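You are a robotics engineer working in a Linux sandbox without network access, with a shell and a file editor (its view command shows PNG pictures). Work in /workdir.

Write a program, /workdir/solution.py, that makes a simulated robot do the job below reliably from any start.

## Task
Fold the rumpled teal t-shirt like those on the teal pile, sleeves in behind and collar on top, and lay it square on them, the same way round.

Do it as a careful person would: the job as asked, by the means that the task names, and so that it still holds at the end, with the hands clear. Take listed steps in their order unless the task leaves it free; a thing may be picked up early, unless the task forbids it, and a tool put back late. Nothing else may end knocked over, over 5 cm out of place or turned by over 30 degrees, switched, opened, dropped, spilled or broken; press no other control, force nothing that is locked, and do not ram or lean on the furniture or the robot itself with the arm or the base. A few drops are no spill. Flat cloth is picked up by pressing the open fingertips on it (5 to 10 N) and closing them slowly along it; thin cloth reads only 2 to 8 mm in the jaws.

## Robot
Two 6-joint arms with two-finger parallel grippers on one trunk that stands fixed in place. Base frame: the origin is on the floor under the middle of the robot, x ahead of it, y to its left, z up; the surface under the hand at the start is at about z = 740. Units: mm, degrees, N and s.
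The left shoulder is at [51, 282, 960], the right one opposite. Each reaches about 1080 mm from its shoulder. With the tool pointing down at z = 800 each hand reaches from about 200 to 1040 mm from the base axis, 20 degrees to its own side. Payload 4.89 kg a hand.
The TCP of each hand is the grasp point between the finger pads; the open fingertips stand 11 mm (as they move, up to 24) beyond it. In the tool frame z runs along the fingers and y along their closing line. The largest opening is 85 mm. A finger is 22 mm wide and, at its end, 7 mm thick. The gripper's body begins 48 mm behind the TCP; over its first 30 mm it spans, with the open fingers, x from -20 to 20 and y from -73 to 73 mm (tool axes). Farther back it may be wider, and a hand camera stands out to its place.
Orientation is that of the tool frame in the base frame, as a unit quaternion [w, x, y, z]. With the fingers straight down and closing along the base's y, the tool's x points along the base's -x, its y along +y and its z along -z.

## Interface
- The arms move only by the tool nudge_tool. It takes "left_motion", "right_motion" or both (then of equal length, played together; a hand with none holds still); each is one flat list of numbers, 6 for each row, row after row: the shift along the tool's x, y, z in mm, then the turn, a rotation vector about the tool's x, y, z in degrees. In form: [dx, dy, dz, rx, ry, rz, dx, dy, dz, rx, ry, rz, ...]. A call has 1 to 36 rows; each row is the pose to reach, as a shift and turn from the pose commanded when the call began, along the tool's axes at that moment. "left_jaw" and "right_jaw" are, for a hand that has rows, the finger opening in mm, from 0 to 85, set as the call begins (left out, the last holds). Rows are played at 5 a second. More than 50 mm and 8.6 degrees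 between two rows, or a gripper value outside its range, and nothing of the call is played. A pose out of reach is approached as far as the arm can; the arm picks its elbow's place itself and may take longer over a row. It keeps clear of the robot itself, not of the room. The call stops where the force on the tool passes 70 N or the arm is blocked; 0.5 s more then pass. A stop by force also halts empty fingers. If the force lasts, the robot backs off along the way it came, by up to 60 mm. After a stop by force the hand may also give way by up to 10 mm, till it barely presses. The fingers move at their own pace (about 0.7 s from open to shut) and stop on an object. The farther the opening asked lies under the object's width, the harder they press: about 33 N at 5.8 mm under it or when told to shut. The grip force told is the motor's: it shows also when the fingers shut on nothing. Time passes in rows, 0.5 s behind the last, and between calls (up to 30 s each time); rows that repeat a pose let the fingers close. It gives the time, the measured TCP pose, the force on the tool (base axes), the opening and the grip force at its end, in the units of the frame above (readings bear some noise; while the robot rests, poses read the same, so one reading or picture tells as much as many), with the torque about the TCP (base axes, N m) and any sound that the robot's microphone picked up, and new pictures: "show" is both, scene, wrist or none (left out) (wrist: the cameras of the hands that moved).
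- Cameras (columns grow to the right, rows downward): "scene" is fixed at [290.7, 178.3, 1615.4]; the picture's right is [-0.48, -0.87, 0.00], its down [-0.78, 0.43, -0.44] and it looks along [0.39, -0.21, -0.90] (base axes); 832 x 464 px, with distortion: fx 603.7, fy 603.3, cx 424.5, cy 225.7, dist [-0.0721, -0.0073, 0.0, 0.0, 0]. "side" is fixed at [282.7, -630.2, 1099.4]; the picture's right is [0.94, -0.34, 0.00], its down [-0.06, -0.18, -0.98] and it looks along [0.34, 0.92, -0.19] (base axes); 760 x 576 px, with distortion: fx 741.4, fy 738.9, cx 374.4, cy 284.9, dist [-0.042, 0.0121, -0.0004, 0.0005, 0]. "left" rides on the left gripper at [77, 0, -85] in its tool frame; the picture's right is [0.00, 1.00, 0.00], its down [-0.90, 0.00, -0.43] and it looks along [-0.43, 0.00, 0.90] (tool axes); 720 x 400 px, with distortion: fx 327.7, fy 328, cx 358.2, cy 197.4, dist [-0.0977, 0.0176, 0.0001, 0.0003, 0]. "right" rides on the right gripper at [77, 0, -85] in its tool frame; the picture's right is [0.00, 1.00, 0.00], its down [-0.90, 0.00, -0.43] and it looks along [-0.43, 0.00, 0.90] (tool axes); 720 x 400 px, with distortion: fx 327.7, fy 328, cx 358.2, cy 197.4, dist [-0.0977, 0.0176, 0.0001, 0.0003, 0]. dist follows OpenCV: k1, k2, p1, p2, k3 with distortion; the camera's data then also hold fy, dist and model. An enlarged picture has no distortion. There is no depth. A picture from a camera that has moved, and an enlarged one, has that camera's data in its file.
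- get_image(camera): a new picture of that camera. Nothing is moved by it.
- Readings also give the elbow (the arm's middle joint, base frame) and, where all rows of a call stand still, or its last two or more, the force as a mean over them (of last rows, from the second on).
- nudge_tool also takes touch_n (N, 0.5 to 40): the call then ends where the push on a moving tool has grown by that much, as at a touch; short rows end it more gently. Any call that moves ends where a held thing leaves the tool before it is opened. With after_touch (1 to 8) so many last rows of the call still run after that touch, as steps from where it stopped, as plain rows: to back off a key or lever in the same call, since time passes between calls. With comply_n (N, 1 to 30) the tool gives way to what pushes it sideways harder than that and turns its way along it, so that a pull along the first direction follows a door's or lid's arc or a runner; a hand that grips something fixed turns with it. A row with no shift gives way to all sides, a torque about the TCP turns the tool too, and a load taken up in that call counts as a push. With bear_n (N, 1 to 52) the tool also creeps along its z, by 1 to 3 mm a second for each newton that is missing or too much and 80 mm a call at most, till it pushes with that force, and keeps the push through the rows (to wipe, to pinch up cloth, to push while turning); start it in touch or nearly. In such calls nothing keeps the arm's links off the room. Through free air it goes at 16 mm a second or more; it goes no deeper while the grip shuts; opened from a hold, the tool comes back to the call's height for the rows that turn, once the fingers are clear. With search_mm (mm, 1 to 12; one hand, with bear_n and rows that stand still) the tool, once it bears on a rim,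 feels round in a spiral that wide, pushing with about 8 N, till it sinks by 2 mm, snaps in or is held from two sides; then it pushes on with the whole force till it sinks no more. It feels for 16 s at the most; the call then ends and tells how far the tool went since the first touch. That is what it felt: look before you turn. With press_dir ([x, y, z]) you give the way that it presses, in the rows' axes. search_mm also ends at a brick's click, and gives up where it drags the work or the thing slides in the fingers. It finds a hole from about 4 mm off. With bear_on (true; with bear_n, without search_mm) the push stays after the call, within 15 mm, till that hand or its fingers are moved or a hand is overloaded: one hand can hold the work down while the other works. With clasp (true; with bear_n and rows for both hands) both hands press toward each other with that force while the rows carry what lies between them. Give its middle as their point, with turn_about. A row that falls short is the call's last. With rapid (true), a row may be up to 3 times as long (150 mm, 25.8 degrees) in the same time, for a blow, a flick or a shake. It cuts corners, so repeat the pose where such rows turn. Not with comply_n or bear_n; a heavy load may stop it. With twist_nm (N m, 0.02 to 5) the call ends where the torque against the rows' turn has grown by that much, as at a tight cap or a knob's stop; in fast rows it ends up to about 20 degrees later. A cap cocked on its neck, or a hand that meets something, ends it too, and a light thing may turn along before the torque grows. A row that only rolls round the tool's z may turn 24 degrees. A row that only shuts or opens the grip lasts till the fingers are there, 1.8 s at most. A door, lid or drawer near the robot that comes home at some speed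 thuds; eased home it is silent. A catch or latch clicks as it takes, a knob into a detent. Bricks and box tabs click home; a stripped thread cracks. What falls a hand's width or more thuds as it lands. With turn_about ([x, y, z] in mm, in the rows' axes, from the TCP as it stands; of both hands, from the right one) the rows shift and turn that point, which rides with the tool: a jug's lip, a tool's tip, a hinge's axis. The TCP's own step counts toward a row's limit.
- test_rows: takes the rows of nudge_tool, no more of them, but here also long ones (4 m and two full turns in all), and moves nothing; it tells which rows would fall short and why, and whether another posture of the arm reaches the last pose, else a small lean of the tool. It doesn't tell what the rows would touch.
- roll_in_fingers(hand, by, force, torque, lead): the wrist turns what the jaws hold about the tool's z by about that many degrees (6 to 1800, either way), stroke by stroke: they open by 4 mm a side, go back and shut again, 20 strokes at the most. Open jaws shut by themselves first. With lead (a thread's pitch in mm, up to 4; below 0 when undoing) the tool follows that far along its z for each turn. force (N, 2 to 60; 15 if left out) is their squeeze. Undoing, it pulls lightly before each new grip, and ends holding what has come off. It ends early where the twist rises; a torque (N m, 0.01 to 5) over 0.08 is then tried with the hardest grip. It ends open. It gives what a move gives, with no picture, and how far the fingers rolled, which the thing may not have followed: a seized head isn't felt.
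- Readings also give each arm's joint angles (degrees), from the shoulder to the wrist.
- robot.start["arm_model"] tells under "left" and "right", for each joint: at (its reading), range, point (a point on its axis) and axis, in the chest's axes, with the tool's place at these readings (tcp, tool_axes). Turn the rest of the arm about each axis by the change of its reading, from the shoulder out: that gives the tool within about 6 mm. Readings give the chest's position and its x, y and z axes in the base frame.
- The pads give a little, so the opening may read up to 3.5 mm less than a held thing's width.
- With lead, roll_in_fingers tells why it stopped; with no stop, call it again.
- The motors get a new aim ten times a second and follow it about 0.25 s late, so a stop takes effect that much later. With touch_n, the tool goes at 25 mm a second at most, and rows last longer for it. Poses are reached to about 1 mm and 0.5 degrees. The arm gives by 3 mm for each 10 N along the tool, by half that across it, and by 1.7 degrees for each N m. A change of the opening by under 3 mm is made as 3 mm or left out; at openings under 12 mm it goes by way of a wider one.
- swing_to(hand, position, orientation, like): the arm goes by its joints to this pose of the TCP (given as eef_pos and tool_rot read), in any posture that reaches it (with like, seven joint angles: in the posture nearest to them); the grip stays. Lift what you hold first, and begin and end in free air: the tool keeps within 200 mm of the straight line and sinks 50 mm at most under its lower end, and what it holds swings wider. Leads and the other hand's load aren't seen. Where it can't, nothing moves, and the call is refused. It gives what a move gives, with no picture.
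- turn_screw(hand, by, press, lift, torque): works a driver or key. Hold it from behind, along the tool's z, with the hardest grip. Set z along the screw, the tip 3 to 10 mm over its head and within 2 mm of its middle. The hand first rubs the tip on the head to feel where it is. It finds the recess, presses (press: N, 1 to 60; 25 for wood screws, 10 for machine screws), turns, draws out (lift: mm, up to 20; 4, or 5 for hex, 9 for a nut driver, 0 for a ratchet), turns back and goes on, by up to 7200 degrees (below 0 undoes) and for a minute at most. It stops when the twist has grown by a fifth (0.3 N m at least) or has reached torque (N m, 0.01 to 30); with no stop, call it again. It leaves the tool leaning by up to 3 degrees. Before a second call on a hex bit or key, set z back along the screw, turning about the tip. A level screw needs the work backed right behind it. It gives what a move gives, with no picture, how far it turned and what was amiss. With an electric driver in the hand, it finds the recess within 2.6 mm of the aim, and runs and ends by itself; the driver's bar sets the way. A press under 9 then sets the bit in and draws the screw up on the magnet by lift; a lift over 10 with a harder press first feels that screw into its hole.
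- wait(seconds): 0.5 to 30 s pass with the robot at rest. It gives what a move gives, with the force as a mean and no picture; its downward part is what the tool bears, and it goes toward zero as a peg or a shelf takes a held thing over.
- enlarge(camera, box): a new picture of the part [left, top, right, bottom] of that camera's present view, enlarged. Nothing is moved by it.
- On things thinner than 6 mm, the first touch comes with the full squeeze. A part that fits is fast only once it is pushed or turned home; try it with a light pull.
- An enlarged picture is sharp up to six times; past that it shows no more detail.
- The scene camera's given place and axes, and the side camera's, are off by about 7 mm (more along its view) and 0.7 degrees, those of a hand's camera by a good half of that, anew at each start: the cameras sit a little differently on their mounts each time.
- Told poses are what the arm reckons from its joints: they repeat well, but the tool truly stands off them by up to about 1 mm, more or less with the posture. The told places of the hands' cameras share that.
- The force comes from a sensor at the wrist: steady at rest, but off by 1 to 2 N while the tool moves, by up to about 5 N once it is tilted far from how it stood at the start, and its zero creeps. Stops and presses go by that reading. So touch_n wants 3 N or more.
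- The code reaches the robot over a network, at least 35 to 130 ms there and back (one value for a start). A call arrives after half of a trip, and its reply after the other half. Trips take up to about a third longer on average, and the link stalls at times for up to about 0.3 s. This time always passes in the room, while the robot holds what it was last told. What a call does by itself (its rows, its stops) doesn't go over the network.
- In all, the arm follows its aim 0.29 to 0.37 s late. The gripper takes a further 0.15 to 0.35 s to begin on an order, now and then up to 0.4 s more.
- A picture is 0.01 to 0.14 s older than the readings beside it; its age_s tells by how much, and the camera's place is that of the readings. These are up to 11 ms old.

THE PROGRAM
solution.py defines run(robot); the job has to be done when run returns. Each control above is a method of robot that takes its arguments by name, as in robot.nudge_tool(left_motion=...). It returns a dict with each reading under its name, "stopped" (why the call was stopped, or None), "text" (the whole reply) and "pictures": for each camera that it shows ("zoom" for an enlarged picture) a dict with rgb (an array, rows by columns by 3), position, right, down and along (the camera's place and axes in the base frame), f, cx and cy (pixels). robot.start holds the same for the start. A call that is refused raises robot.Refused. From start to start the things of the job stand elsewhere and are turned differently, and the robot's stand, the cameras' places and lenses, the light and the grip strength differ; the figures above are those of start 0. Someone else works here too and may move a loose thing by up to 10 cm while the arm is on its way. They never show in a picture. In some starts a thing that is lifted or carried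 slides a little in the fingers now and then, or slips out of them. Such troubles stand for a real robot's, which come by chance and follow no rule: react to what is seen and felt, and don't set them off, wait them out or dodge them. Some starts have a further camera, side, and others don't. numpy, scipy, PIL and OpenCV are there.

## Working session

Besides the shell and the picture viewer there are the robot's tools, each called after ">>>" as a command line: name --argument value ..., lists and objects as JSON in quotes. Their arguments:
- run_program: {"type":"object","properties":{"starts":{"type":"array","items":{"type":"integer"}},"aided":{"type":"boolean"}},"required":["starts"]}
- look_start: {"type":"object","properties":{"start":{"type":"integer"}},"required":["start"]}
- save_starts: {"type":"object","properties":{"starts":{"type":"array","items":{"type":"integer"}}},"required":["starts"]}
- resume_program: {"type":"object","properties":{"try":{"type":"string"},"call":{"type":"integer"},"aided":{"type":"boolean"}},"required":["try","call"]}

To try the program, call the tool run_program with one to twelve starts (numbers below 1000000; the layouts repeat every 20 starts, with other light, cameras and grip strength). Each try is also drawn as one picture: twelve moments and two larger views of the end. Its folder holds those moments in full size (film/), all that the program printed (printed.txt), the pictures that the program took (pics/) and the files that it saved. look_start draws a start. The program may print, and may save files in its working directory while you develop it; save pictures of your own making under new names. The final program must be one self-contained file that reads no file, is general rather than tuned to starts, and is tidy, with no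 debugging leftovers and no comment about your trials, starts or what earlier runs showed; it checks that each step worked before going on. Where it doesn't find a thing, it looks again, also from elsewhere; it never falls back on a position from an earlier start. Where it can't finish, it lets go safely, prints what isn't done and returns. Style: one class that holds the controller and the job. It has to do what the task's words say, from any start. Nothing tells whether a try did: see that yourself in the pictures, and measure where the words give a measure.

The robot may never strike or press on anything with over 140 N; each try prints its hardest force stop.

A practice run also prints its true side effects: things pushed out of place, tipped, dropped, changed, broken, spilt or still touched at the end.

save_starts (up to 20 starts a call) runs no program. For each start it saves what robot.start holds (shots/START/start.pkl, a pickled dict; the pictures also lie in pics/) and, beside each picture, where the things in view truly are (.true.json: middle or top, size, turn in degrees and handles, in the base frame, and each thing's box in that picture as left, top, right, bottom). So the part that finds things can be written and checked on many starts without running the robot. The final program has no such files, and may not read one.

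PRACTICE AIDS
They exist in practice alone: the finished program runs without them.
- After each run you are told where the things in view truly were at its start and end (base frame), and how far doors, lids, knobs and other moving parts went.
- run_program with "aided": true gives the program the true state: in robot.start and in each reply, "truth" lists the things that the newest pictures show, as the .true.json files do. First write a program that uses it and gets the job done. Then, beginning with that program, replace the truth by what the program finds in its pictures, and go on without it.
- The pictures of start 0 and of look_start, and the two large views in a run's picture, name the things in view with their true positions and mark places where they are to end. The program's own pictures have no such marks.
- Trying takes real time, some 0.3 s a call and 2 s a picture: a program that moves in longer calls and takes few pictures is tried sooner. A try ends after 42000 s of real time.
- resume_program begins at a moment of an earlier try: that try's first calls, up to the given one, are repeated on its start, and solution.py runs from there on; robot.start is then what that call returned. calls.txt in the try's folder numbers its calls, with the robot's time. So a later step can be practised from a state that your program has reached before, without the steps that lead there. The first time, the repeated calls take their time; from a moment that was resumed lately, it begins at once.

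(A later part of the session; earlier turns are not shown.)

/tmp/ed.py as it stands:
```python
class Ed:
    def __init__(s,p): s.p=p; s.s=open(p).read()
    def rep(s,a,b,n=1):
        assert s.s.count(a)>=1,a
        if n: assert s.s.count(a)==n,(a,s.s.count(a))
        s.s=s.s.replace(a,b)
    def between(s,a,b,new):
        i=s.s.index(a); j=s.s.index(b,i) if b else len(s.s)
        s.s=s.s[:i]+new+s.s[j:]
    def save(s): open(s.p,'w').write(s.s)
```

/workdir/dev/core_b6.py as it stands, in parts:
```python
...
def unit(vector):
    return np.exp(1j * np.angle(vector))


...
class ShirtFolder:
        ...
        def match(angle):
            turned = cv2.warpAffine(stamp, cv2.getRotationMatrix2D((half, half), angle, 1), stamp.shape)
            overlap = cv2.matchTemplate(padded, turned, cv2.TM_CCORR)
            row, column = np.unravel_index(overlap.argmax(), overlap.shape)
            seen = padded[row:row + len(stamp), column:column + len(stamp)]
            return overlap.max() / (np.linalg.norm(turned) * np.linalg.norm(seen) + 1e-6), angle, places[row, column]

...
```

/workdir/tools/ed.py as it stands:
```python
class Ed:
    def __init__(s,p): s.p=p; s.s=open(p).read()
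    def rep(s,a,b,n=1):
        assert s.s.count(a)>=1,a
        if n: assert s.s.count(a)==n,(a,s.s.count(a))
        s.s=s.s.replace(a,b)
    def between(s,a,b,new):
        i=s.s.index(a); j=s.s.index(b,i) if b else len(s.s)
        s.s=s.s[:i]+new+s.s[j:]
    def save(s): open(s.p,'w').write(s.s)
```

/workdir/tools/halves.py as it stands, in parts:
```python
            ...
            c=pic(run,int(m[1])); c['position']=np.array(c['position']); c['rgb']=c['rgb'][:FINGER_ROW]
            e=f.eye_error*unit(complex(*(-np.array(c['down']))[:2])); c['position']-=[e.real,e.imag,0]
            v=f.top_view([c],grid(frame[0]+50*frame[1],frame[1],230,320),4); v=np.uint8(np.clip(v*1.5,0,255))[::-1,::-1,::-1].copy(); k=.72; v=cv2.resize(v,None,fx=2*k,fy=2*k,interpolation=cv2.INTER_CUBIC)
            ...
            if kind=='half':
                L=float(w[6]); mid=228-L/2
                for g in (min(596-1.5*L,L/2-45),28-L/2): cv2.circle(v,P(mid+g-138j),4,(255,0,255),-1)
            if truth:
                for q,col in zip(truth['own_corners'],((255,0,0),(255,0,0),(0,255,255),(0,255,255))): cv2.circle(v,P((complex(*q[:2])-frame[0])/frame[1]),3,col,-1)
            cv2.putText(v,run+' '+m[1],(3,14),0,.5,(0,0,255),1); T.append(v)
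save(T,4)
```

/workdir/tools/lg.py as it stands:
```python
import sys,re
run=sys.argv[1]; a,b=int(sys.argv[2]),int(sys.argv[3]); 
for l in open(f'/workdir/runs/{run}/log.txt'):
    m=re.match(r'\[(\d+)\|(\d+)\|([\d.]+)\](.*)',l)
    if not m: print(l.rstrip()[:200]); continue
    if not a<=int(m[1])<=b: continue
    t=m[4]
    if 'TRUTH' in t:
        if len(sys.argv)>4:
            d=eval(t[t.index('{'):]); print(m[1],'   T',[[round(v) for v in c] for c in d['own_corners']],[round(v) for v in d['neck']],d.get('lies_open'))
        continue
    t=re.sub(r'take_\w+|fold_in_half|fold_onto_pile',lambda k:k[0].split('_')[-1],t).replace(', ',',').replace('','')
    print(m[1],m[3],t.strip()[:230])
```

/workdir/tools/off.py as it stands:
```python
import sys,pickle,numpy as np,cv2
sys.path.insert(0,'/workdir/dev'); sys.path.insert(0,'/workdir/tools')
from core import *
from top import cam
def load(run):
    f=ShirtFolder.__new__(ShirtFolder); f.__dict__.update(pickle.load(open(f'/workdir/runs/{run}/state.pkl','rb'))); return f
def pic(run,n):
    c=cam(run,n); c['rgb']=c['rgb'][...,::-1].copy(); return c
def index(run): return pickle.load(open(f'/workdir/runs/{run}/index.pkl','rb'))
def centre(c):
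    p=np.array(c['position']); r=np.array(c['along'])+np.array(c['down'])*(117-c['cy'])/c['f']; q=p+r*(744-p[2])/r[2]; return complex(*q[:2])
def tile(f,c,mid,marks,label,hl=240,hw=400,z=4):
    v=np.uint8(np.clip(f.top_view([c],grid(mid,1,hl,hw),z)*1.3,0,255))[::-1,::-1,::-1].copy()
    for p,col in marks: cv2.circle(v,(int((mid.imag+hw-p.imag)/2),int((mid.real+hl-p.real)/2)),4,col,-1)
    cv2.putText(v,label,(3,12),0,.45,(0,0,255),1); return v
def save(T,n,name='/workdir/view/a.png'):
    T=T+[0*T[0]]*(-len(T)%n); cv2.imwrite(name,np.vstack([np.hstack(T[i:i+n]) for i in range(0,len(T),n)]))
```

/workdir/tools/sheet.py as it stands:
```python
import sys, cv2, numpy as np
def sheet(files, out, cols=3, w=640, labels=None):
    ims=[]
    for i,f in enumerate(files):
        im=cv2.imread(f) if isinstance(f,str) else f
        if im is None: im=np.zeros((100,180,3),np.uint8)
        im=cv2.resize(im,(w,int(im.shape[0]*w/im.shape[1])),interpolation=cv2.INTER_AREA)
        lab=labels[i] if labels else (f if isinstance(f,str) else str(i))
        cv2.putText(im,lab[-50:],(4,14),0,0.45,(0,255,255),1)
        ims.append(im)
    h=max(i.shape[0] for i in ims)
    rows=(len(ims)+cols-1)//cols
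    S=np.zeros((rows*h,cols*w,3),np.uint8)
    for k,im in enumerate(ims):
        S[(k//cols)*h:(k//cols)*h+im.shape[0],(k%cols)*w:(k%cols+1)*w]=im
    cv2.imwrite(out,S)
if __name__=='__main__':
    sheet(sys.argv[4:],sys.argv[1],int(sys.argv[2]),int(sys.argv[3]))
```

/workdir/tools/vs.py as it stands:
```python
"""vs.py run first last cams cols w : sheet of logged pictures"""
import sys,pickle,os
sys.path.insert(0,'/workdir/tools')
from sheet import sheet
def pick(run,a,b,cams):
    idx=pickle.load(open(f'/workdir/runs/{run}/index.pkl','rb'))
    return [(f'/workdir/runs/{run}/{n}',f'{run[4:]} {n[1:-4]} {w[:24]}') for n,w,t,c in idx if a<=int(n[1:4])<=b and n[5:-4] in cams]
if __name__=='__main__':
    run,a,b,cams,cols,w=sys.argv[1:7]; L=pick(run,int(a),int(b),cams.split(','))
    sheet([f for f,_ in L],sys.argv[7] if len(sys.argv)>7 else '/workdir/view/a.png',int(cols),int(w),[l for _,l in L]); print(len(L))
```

```bash
cd /workdir; python3 - <<'E'
import sys,re,glob
sys.path.insert(0,'tools')
from vs import pick
from sheet import sheet
L=[]
for d in sorted(glob.glob('runs/012_*')):
    run=d[5:]; n=[int(re.match(r'\[(\d+)',l)[1]) for l in open(d+'/log.txt') if 'STORY w' in l]
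    if n: L+=pick(run,n[0]+1,n[0]+6,['side'])[:2]
sheet([f for f,_ in L],'view/a.png',4,480,[l for _,l in L]); print(len(L))
E
```

```text
21
```

View /workdir/view/a.png

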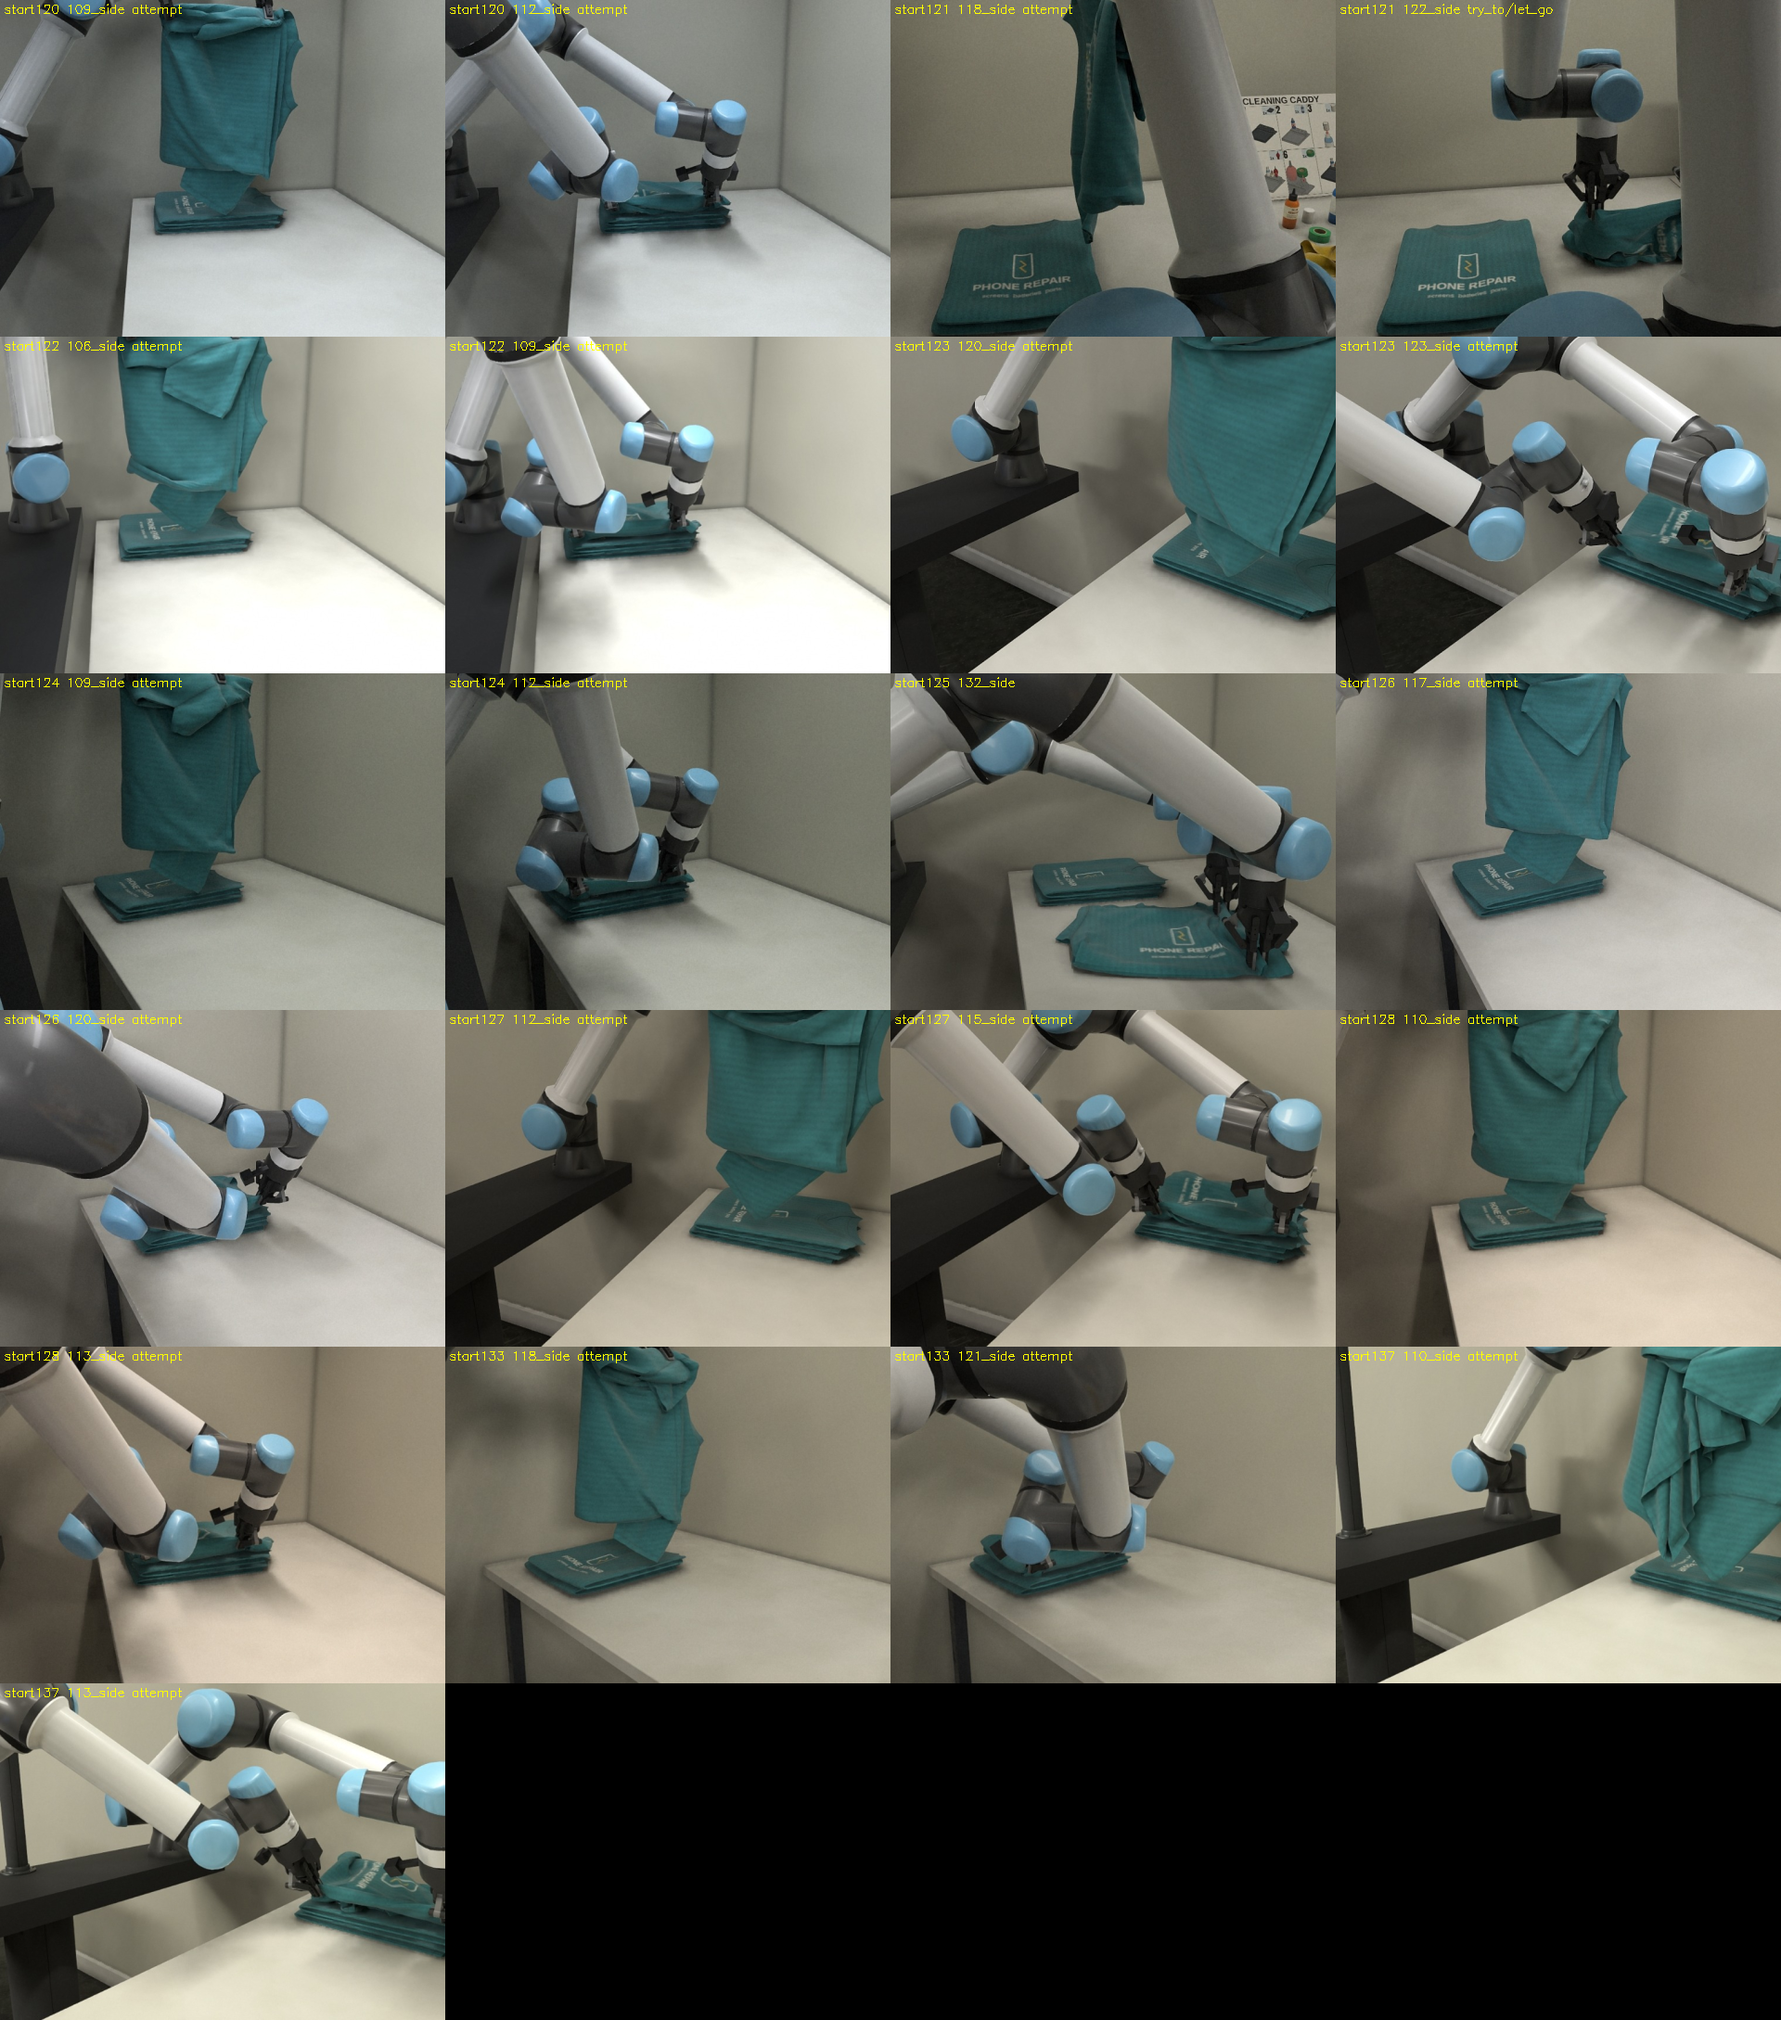

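```bash
cd /workdir; python3 - <<'E'
import pickle,numpy as np
np.set_printoptions(suppress=True,linewidth=200)
for r in (127,128,124,137):
  s,calls=pickle.load(open(f'runs/012_start{r}/calls.pkl','rb'))
  for i,(n,k,o) in enumerate(calls):
    if n=='nudge_tool' and i and calls[i-1][1].get('left_jaw')==35:
        print(r,np.reshape(k['left_motion'],(-1,6)).round(),np.reshape(k['right_motion'],(-1,6)).round()[-4:]); print(calls[i-1][2]['left_joint angles'],calls[i-1][2]['t']); print('\n'.join(l for l in o['text'].split('\n') if 'right_' not in l and 'chest' not in l))
E
for r in 005_start0 006_start5 008_start5 009_start65 010_start85 011_start100 012_start120; do tail -1 runs/$r/log.txt 2>/dev/null| cut -c1-30; done
```

```text
127 [[  17.   60.  -28.    5.   -1.   13.]
 [  34.  119.  -55.   10.   -2.   26.]
 [  51.  179.  -83.   14.   -5.   38.]
 [  67.  238. -111.   19.   -9.   51.]
 [  84.  298. -139.   22.  -14.   63.]
 [ 101.  358. -166.   25.  -20.   76.]
 [ 118.  417. -194.   27.  -27.   87.]
 [ 118.  417. -194.   27.  -27.   87.]
 [ 118.  417. -194.   27.  -27.   87.]] [[   0. -344. -561.   30.   12.    1.]
 [   0. -401. -654.   36.   14.    1.]
 [   0. -401. -654.   36.   14.    1.]
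 [   0. -401. -654.   36.   14.    1.]]
[15.4, 47.8, 0.0, 64.8, 101.4, 123.3, 20.1] 203.5
t: 206.4
left_eef_pos: [645.7, 445.6, 1269.3]
left_tool_rot: [0.001, 0.693, 0.721, 0.007]
left_contact_force: [-0.7, 0.7, 0.5]
left_mean force: [-3.48, 0.55, 3.06]
left_torque: [-0.06, -0.08, 0.0]
left_grip_width: 35.3
left_grip_force: 0.0
left_joint angles: [-15.6, 13.7, 0.0, 55.9, 70.3, 90.3, -103.3]
left_elbow: [158.9, 440.1, 1373.1]
left joints allow a turn about the tool's z of: [70.0, -270.0]
right joints allow a turn about the tool's z of: [210.0, -140.0]
the left forearm leant on something, up to 18 N
stops so far: 1
stopped in row 9 (left hand): the arm was blocked; the commanded pose is now the measured one
128 [[  11.   59.  -28.    5.   -1.   13.]
 [  21.  118.  -56.   10.   -2.   26.]
 [  32.  177.  -84.   14.   -5.   38.]
 [  43.  236. -112.   19.   -9.   51.]
 [  53.  296. -140.   22.  -14.   63.]
 [  64.  355. -168.   25.  -20.   75.]
 [  75.  414. -196.   27.  -27.   87.]
 [  75.  414. -196.   27.  -27.   87.]
 [  75.  414. -196.   27.  -27.   87.]] [[ -11. -348. -560.   30.   12.    1.]
 [ -13. -406. -653.   36.   14.    1.]
 [ -13. -406. -653.   36.   14.    1.]
 [ -13. -406. -653.   36.   14.    1.]]
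[16.2, 42.3, 0.0, 74.6, 105.1, 123.0, 20.8] 190.6
t: 193.1
left_eef_pos: [644.7, 446.4, 1275.0]
left_tool_rot: [0.002, 0.694, 0.72, 0.008]
left_contact_force: [0.4, -0.1, -0.4]
left_mean force: [-3.57, 0.9, 2.82]
left_torque: [0.01, 0.02, 0.0]
left_grip_width: 35.7
left_grip_force: 0.1
left_joint angles: [-15.7, 13.8, 0.0, 54.8, 69.5, 90.3, -103.5]
left_elbow: [160.2, 440.9, 1373.0]
left joints allow a turn about the tool's z of: [70.0, -270.0]
right joints allow a turn about the tool's z of: [210.0, -140.0]
the left forearm leant on something, up to 23 N
stops so far: 1
stopped in row 9 (left hand): the arm was blocked; the commanded pose is now the measured one
124 [[  10.   60.  -28.    5.   -1.   13.]
 [  19.  119.  -55.   10.   -2.   26.]
 [  29.  179.  -83.   14.   -5.   38.]
 [  39.  239. -110.   18.   -9.   51.]
 [  48.  299. -138.   22.  -14.   63.]
 [  58.  358. -166.   25.  -20.   75.]
 [  68.  418. -193.   27.  -28.   87.]
 [  68.  418. -193.   27.  -28.   87.]
 [  68.  418. -193.   27.  -28.   87.]] [[ -87. -354. -541.   30.   12.    2.]
 [-101. -413. -631.   36.   14.    2.]
 [-101. -413. -631.   36.   14.    2.]
 [-101. -413. -631.   36.   14.    2.]]
[19.3, 31.7, 0.0, 92.7, 110.2, 122.1, 24.9] 190.6
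t: 194.3
left_eef_pos: [545.8, 448.8, 1274.3]
left_tool_rot: [0.001, 0.699, 0.715, 0.003]
left_contact_force: [0.7, -0.9, -1.0]
left_mean force: [-0.13, -0.59, -0.54]
left_torque: [0.15, 0.06, -0.02]
left_grip_width: 34.8
left_grip_force: 0.0
left_joint angles: [-19.4, -0.4, 0.0, 70.9, 70.8, 90.0, -108.1]
left_elbow: [58.9, 412.0, 1385.1]
left joints allow a turn about the tool's z of: [60.0, -280.0]
right joints allow a turn about the tool's z of: [210.0, -140.0]
137 [[  18.   52.  -24.    4.   -1.   11.]
 [  36.  104.  -49.    8.   -2.   22.]
 [  54.  156.  -73.   12.   -5.   33.]
 [  72.  209.  -97.   16.   -8.   44.]
 [  90.  261. -122.   19.  -12.   55.]
 [ 107.  313. -146.   22.  -17.   66.]
 [ 125.  365. -171.   24.  -23.   76.]
 [ 143.  417. -195.   25.  -29.   86.]
 [ 143.  417. -195.   25.  -29.   86.]
 [ 143.  417. -195.   25.  -29.   86.]] [[  81. -349. -592.   31.   12.    1.]
 [  93. -399. -677.   35.   14.    1.]
 [  93. -399. -677.   35.   14.    1.]
 [  93. -399. -677.   35.   14.    1.]]
[10.6, 59.5, 0.0, 43.2, 94.7, 123.9, 14.1] 196.0
t: 198.8
left_eef_pos: [720.1, 499.2, 1275.6]
left_tool_rot: [0.019, 0.699, 0.715, 0.019]
left_contact_force: [-0.2, -0.2, 0.1]
left_mean force: [-0.91, -0.28, 0.93]
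left_torque: [0.02, -0.05, 0.0]
left_grip_width: 35.1
left_grip_force: 0.1
left_joint angles: [-18.8, 25.7, 0.0, 38.8, 67.4, 89.1, -107.5]
left_elbow: [236.0, 472.9, 1343.0]
left joints allow a turn about the tool's z of: [60.0, -280.0]
right joints allow a turn about the tool's z of: [200.0, -140.0]
[101|8027|141.4]    LET GO
[131|11080|197.4]    plan (101
[232|12026|367.7]    TRUTH {'c
[172|10043|261.8]    TRUTH {'c
[126|10327|200.0]    TRUTH {'c
```

```bash
cd /workdir; python3 - <<'E'
import sys; sys.path.insert(0,'tools')
from ed import Ed
e=Ed('tools/halves.py')
e.rep("e=f.eye_error*unit(complex(*(-np.array(c['down']))[:2]))","e=f.eye_error*unit(1j*complex(*np.array(c['right'])[:2]))")
e.rep("L=float(w[6]); mid=228-L/2","L=float(w[w.index('length')+1]); col=float(w[-1]); mid=col-L/2")
e.rep("596-1.5*L","HEM_HOLD-1.5*L")
e.rep("cv2.putText(v,run+' '+m[1]","cv2.putText(v,run+' '+m[1]+(' L%d c%d'%(L,float(w[-1])) if kind=='half' else '')")
e.save()
E
python3 tools/halves.py half '012_*'; cp view/a.png view/b.png; python3 tools/halves.py top '012_*'; python3 tools/folds.py '012_*' | grep -E '==|top|half'
```

```text
== 012_start120 side
  85 top 0.98 [_,186,202,217,226,232,237,247,224,215,225,228,217,207,190,162,_]
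   top hem (-292,217) (-305,-184) sl (152,-222) (123,222) neck (214,32) 742 mid (-33,3) 747 
  104 grips (207-156j) half: lettering at (-68,8) 0 0.98 75 length 358 pile 362 short 0 collar 258
   half hem (157,234) (160,-165) sl (66,-192) (60,189) neck (237,7) 742 mid (65,3) 751 
== 012_start121 side
  84 top 0.98 [_,_,187,199,204,216,225,241,221,214,212,217,209,198,182,151,_]
   top hem (-310,227) (-257,-108) sl (159,-246) (118,239) neck (220,28) 742 mid (-22,17) 750 
  113 grips (175-192j) half: lettering at (-38,0) 1 0.97 87 length 341 pile 350 short 5 collar 225
   half hem (119,203) (48,-208) sl (89,-218) (116,243) neck (228,12) 742 mid (45,-9) 750 
== 012_start122 side
  83 top 0.97 [_,163,190,214,229,243,258,257,248,252,264,235,225,206,140,_,_]
   top hem (-170,184) (-207,-199) sl (122,-254) (90,211) neck (252,3) 742 mid (-6,1) 752 
  101 grips (198-192j) half: lettering at (-60,1) 0 0.98 76 length 362 pile 354 short 0 collar 261
   half hem (110,188) (176,-216) sl (63,-208) (55,189) neck (246,4) 742 mid (59,3) 750 
== 012_start123 side
  85 top 0.98 [_,177,201,218,228,232,221,221,192,202,205,209,207,200,192,175,_]
   top hem (-262,202) (-232,-150) sl (149,-244) (127,221) neck (191,14) 742 mid (-20,3) 749 
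  115 grips (209-148j) half: lettering at (-69,26) -4 0.98 81 length 351 pile 358 short 5 collar 242
   half hem (169,217) (203,-176) sl (71,-186) (43,168) neck (226,-6) 742 mid (55,-3) 749 
== 012_start124 side
  83 top 0.96 [_,148,176,206,223,239,257,236,222,240,235,233,223,208,190,170,_]
   top hem (-306,223) (-258,-205) sl (157,-217) (111,240) neck (220,-4) 742 mid (-34,7) 748 
  104 grips (191-192j) half: lettering at (-54,-3) -1 0.98 55 length 377 pile 366 short 0 collar 259
   half hem (100,204) (157,-177) sl (52,-192) (69,201) neck (239,0) 742 mid (53,10) 749 
== 012_start125 side
  107 top 0.98 [_,170,192,216,229,239,241,236,244,260,255,247,237,222,198,164,_]
   top hem (-287,170) (-297,-124) sl (160,-254) (142,214) neck (235,-20) 742 mid (-31,-3) 747 
  127 grips (201-188j) half: lettering at (-66,-4) -1 0.98 76 length 354 pile 362 short 0 collar 260
   half hem (137,200) (204,-220) sl (76,-209) (71,244) neck (237,6) 742 mid (68,-4) 751 
== 012_start126 side
  83 top 0.98 [_,152,176,200,217,229,239,240,226,224,221,221,213,204,174,66,_]
   top hem (-276,215) (-307,-173) sl (130,-232) (107,252) neck (226,13) 742 mid (-38,7) 750 
  112 grips (185-192j) half: lettering at (-52,-1) 1 0.97 78 length 337 pile 354 short 10 collar 238
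   half hem (87,206) (127,-146) sl (58,-202) (46,272) neck (220,-2) 742 mid (55,-3) 753 
== 012_start127 side
  86 top 0.96 [_,_,200,216,225,241,249,256,228,220,243,221,223,218,196,_,_]
   top hem (-267,255) (-292,-193) sl (171,-238) (152,213) neck (223,25) 742 mid (-28,8) 747 
  107 grips (206-160j) half: lettering at (-62,-20) 2 0.98 78 length 343 pile 358 short 0 collar 256
   half hem (134,172) (140,-212) sl (63,-171) (41,261) neck (237,11) 742 mid (67,-6) 752 
== 012_start128 side
  85 top 0.96 [_,159,184,211,230,236,247,252,231,248,252,241,226,215,197,110,_]
   top hem (-274,188) (-243,-214) sl (132,-263) (128,231) neck (224,13) 742 mid (-28,6) 748 
  105 grips (196-192j) half: lettering at (-54,-6) 2 0.98 78 length 374 pile 360 short 0 collar 262
   half hem (128,264) (121,-174) sl (77,-190) (62,236) neck (248,4) 742 mid (50,6) 750 
== 012_start130 side
== 012_start133 side
  83 top 0.96 [_,_,194,207,202,211,220,223,208,209,228,211,196,197,132,_,_]
   top hem (-273,254) (-233,-145) sl (150,-208) (134,240) neck (210,23) 742 mid (-19,15) 751 
  113 grips (188-168j) half: lettering at (-68,0) 2 0.95 78 length 375 pile 358 short 0 collar 256
   half hem (147,263) (155,-198) sl (98,-244) (81,197) neck (243,5) 742 mid (55,10) 748 
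== 012_start137 side
  85 top 0.97 [_,173,192,210,227,231,230,226,219,231,233,228,222,209,193,_,_]
   top hem (-260,198) (-297,-187) sl (143,-249) (137,232) neck (217,1) 742 mid (-25,3) 748 
  105 grips (194-192j) half: lettering at (-54,0) -2 0.94 75 length 345 pile 356 short 5 collar 238
   half hem (90,237) (105,-158) sl (65,-204) (45,219) neck (220,12) 742 mid (48,1) 751 
```

View /workdir/view/b.png

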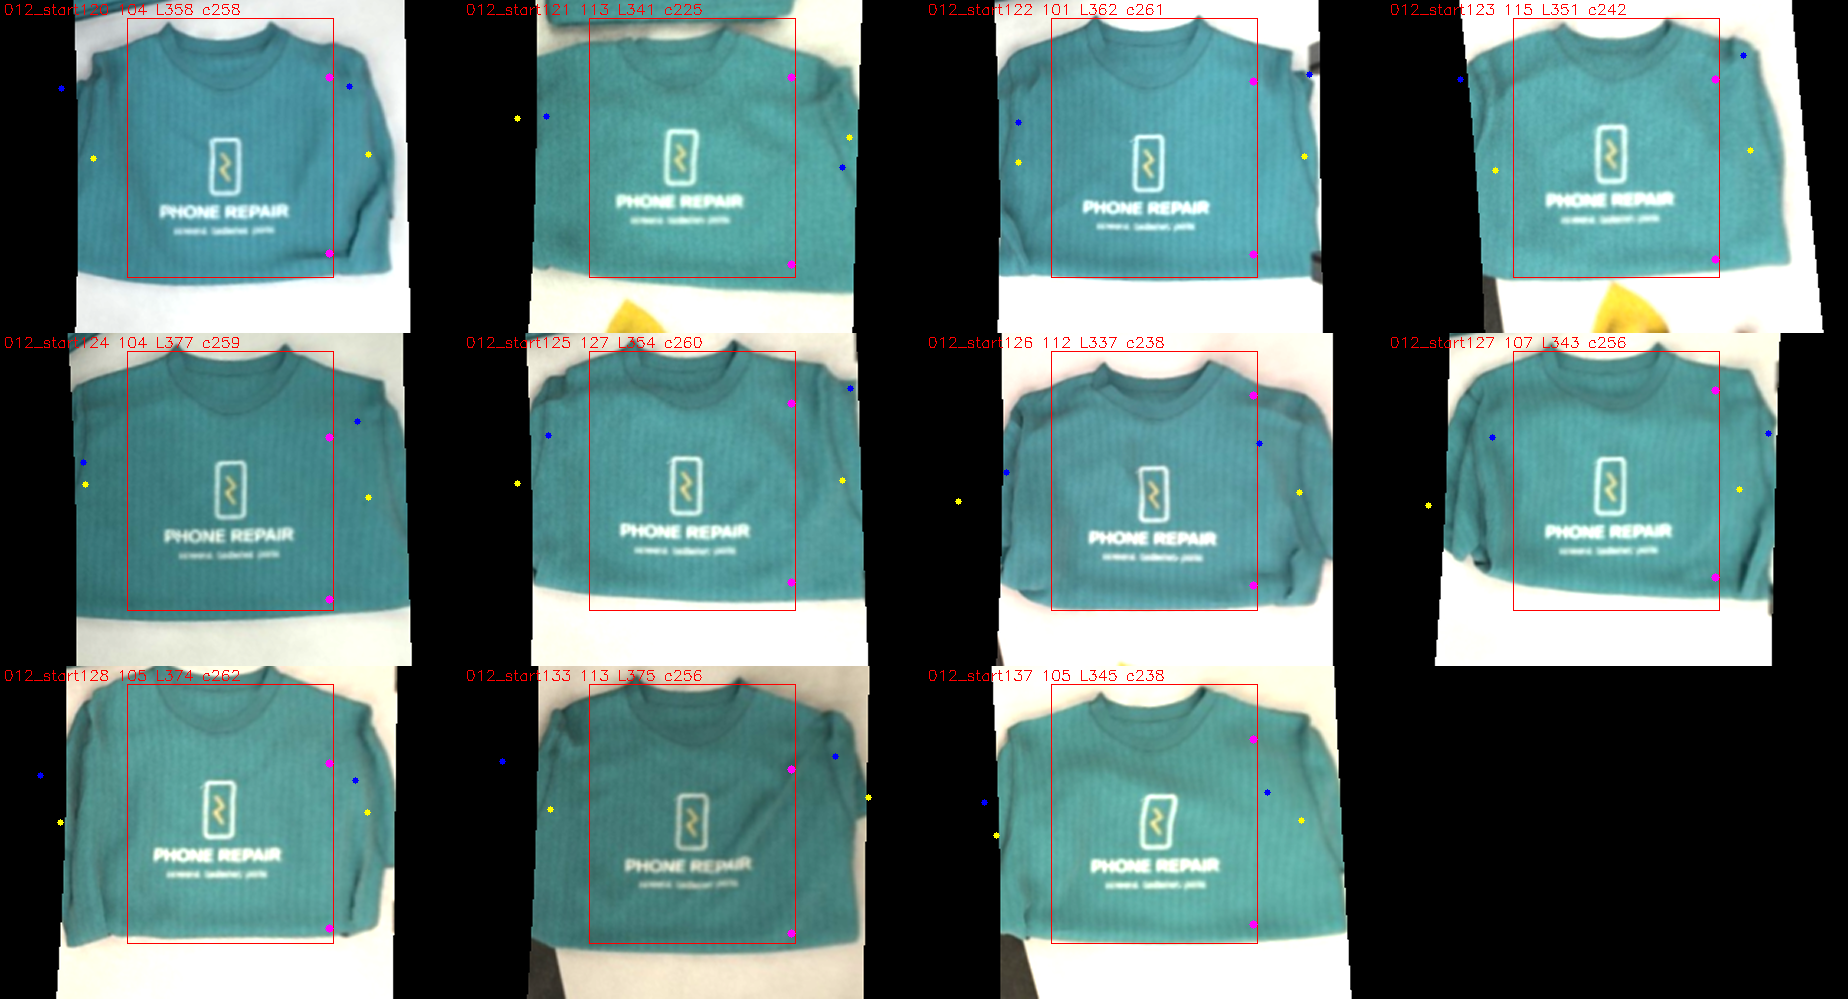

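View /workdir/view/a.png

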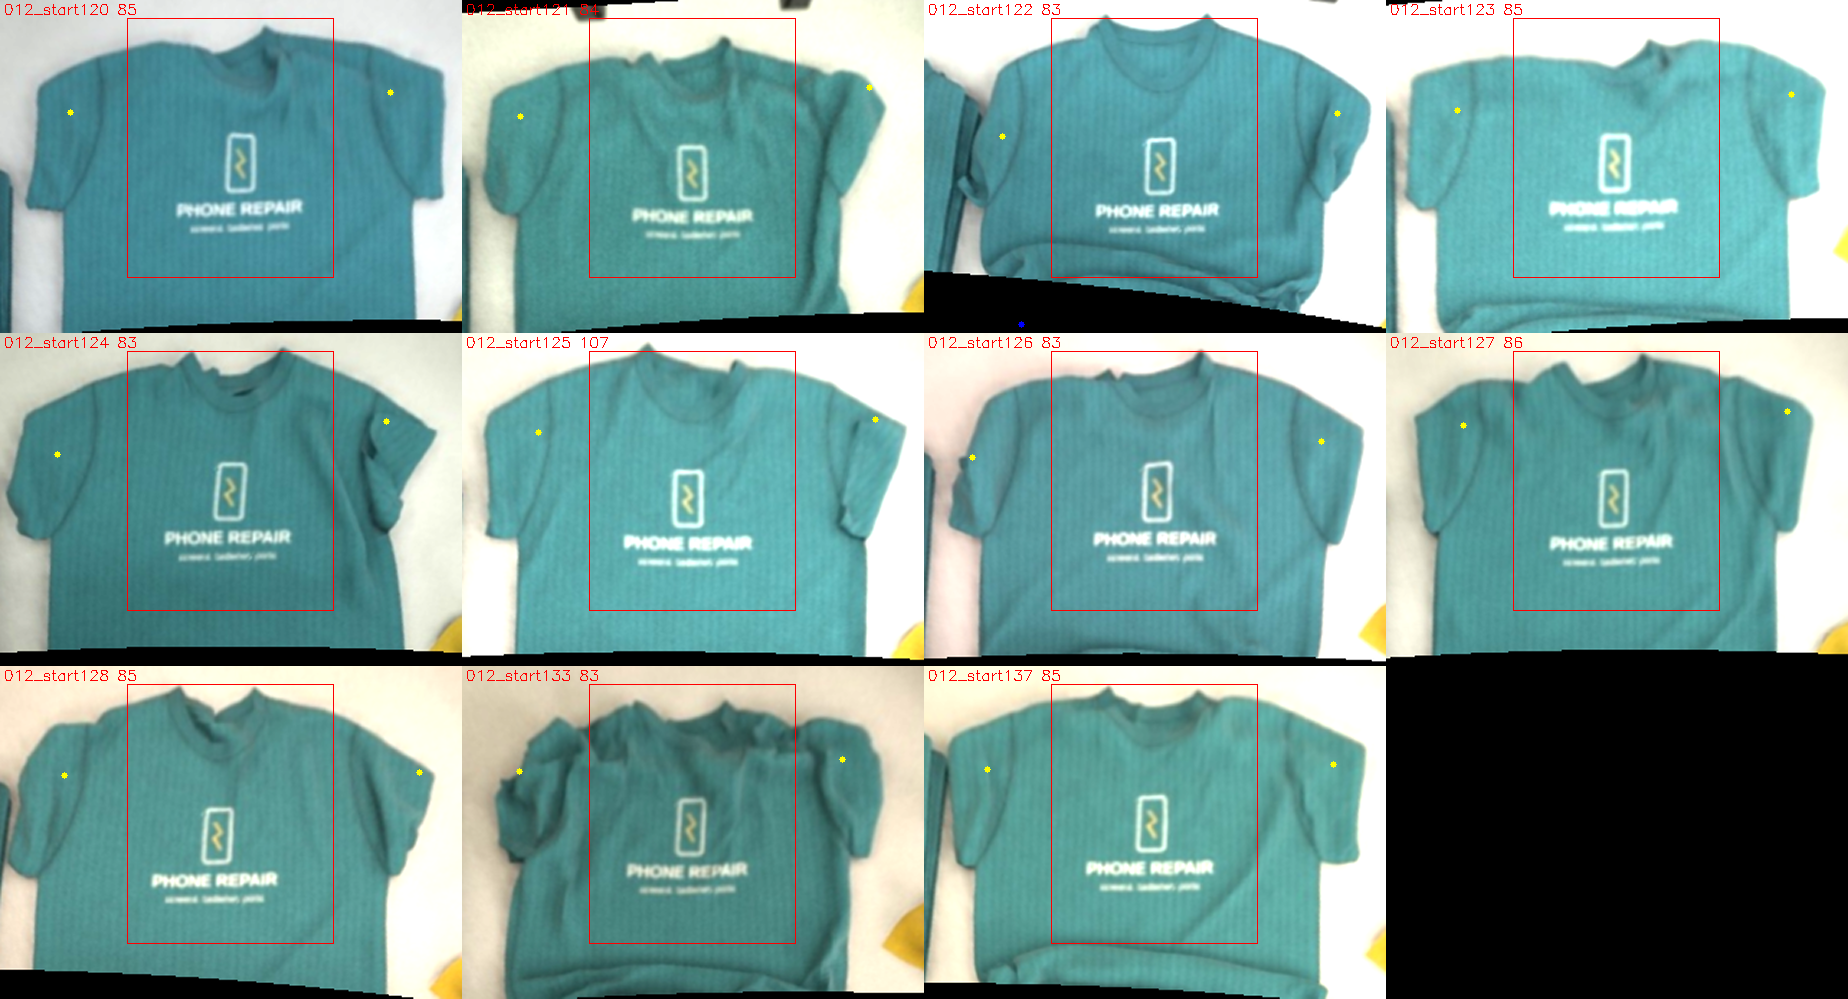

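```bash
cd /workdir; python3 tools/lg.py 012_start130 16 82 | grep -v -E 'get_image' | cut -c1-210; python3 tools/vs.py 012_start130 16 82 scene,left,right 6 320
```

```text
16 29.2 attempt/heap/look L[620,43,1284] F[0,1,-1] w0.0 R[390,-492,1160] F[0,0,0] w85.2
18 30.4 attempt/heap L[620,44,1284] F[0,1,0] w0.0 R[390,-492,1160] F[0,0,0] w85.2
19 31.9 attempt/heap/corners L[589,17,995] F[-1,0,0] w40.0 R[390,-492,1160] F[0,0,0] w85.2
19 31.9 corner (591+16j) 12
20 33.3 attempt/heap/corners/pinch L[603,19,832] F[-1,0,1] w40.0 R[391,-492,1160] F[0,0,0] w85.2
21 34.7 attempt/heap/corners/pinch L[602,18,764] F[-2,0,5] w40.4 R[390,-492,1160] F[0,0,0] w85.2
22 35.7 attempt/heap/corners/pinch/shift L[602,17,763] F[0,0,7] w40.8 R[391,-492,1160] F[0,0,0] w85.2
23 38.0 attempt/heap/corners/pinch/shift L[603,17,765] F[0,-1,11] w4.4 R[390,-492,1160] F[0,0,0] w85.2
23 38.0 STORY tail
23 38.0 plan (1028+164j) 37
24 41.4 attempt/tail L[538,-208,1564] F[-4,2,-3] w4.4 R[390,-492,1160] F[0,0,0] w85.2
25 44.4 attempt/tail L[1031,162,1222] F[-4,2,0] w4.0 R[390,-492,1160] F[0,0,0] w85.2
28 46.7 attempt/tail/view_end L[1030,162,1221] F[-4,0,-2] w4.0 R[616,-70,1234] F[0,0,0] w40.4
28 46.7 end (750-72j) expected (651-116j)
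29 48.7 attempt/tail/second/corners L[1031,162,1221] F[-4,2,-1] w4.0 R[750,-74,995] F[0,-1,0] w40.0
29 48.7 corner (748-72j) -3
30 49.9 attempt/tail/second/corners/pinch L[1030,162,1221] F[-4,1,-1] w4.0 R[766,-72,833] F[0,1,0] w40.0
31 51.2 attempt/tail/second/corners/pinch L[1030,162,1221] F[-4,2,-1] w4.0 R[767,-73,764] F[-1,-1,4] w40.4
32 57.0 attempt/tail/second/corners/pinch/shift L[1030,162,1221] F[-4,2,-1] w4.0 R[768,-73,765] F[0,2,8] w4.0
32 57.0 plan (644-76j) 2
33 58.7 attempt/lay_out/pull_taut L[1065,218,1328] F[-6,2,-2] w4.0 R[695,-145,1089] F[0,0,-1] w4.0  | left hand out of reach,approached as far as the arm can: row 5 (row 5: joint 3 at its end (1 is at the shoul
33 58.7 TROUBLE the left hand fell short
35 58.7 plan (644-76j) 2
36 60.2 attempt/lay_out/pull_taut L[1063,220,1337] F[-6,2,-2] w4.0 R[686,-156,1169] F[1,0,0] w4.0  | left hand out of reach,approached as far as the arm can: row 2 (row 2: joint 3 at its end (1 is at the should
36 60.2 TROUBLE the left hand fell short
38 60.2 plan (644-76j) 2
39 61.5 attempt/lay_out/pull_taut L[1055,224,1360] F[-5,1,-2] w4.0 R[678,-168,1251] F[1,0,0] w4.0  | left hand out of reach,approached as far as the arm can: row 2 (row 2: joint 3 at its end (1 is at the should
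39 61.5 TROUBLE the left hand fell short
41 61.5 plan (644-76j) 2
42 65.0 attempt/lay_out/pull_taut L[566,188,1459] F[-2,1,0] w4.0 R[582,-343,1460] F[1,2,0] w4.0
43 66.0 attempt/lay_out/pull_taut L[566,212,1460] F[-1,0,-1] w4.0 R[582,-367,1460] F[0,2,0] w4.0
44 67.0 attempt/lay_out/pull_taut L[565,237,1459] F[-1,-1,-1] w4.0 R[583,-393,1460] F[1,2,-1] w4.0
45 67.9 attempt/lay_out/pull_taut L[564,261,1460] F[-1,-1,-1] w4.0 R[584,-418,1460] F[0,2,-1] w4.0
46 68.8 attempt/lay_out/pull_taut L[564,287,1460] F[0,-1,0] w4.0 R[584,-442,1460] F[0,2,0] w4.0
47 70.4 attempt/lay_out/pull_taut L[564,311,1460] F[-1,-3,-1] w4.4 R[585,-468,1459] F[0,5,0] w3.6
47 70.4 TAUT 778 ['left','right']
50 74.2 attempt/lay_out/lay L[1000,157,890] F[-2,1,0] w4.0 R[1009,-288,890] F[1,1,0] w3.6
53 76.3 attempt/lay_out/release L[974,164,955] F[-2,0,0] w45.6 R[1009,-288,890] F[0,1,0] w3.6
54 78.4 attempt/lay_out/see_end/view_end L[612,-44,1242] F[0,0,0] w40.4 R[1009,-288,890] F[0,1,0] w3.6
54 78.4 end (699+94j) expected (714-74j)
54 78.4 hem {'left': (699+94j),'right': (788-234j)}
55 80.4 attempt/lay_out/release L[612,-44,1242] F[-1,1,-1] w40.4 R[988,-291,956] F[0,2,0] w45.2
56 82.0 attempt/lay_out/corners L[697,94,995] F[-1,0,-1] w40.4 R[787,-234,996] F[1,0,0] w40.4
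56 82.0 corner (699+96j) -35
56 82.0 corner (784-234j) 36
57 83.2 attempt/lay_out/corners/pinch L[714,85,833] F[0,0,0] w40.4 R[798,-224,833] F[1,0,0] w40.4
58 84.5 attempt/lay_out/corners/pinch L[714,85,764] F[-1,0,6] w40.8 R[800,-223,763] F[-1,0,4] w40.4
59 85.5 attempt/lay_out/corners/pinch/shift L[714,85,764] F[-1,0,6] w40.8 R[800,-223,763] F[-2,0,6] w40.8
60 87.3 attempt/lay_out/corners/pinch/shift L[715,85,766] F[0,0,8] w4.0 R[797,-210,765] F[1,0,10] w4.4
60 87.3 plan (644-76j) 2
61 90.6 attempt/lay_out/pull_taut L[572,66,1456] F[-1,0,-1] w3.6 R[578,-216,1456] F[0,1,0] w3.2
62 91.8 attempt/lay_out/pull_taut L[570,88,1460] F[-2,-2,-1] w4.0 R[579,-244,1459] F[0,3,1] w3.2
63 93.5 attempt/lay_out/pull_taut L[568,111,1460] F[-2,-9,-1] w2.3 R[579,-267,1460] F[0,10,-1] w4.8
63 93.5 TAUT 357 ['left','right']
66 97.1 attempt/lay_out/lay L[1036,119,888] F[-3,-6,0] w2.3 R[1051,-248,891] F[-1,8,1] w4.0
69 97.1 STORY down
70 100.9 attempt/lay_out/turn_face_up L[944,142,1460] F[-5,-1,-1] w2.3 R[952,-211,1458] F[0,9,2] w3.2
73 104.2 attempt/lay_out/turn_face_up/lay L[571,98,889] F[0,-5,0] w2.3 R[581,-256,888] F[0,4,1] w3.6
76 106.9 attempt/lay_out/turn_face_up/release L[571,100,958] F[-1,0,-1] w44.9 R[580,-257,959] F[0,0,0] w44.9
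77 108.8 attempt/lay_out/study_end/measure_shirt/look L[623,22,1290] F[0,0,0] w44.9 R[390,-492,1160] F[0,0,0] w44.9
78 108.8 match (873-127j) -23.9 0.22
78 108.8 hem None
79 111.4 attempt/lay_out/study_end/corners L[624,22,1290] F[-1,0,0] w44.9 R[938,-112,1024] F[0,1,2] w39.6
79 111.4 corner (1045-35j) -147
79 111.4 TROUBLE the shirt lies out of reach
82 113.3 attempt/release L[612,30,1358] F[-1,0,-1] w44.9 R[914,-121,1089] F[1,2,1] w44.9
82 113.3 STORY heap
21
```

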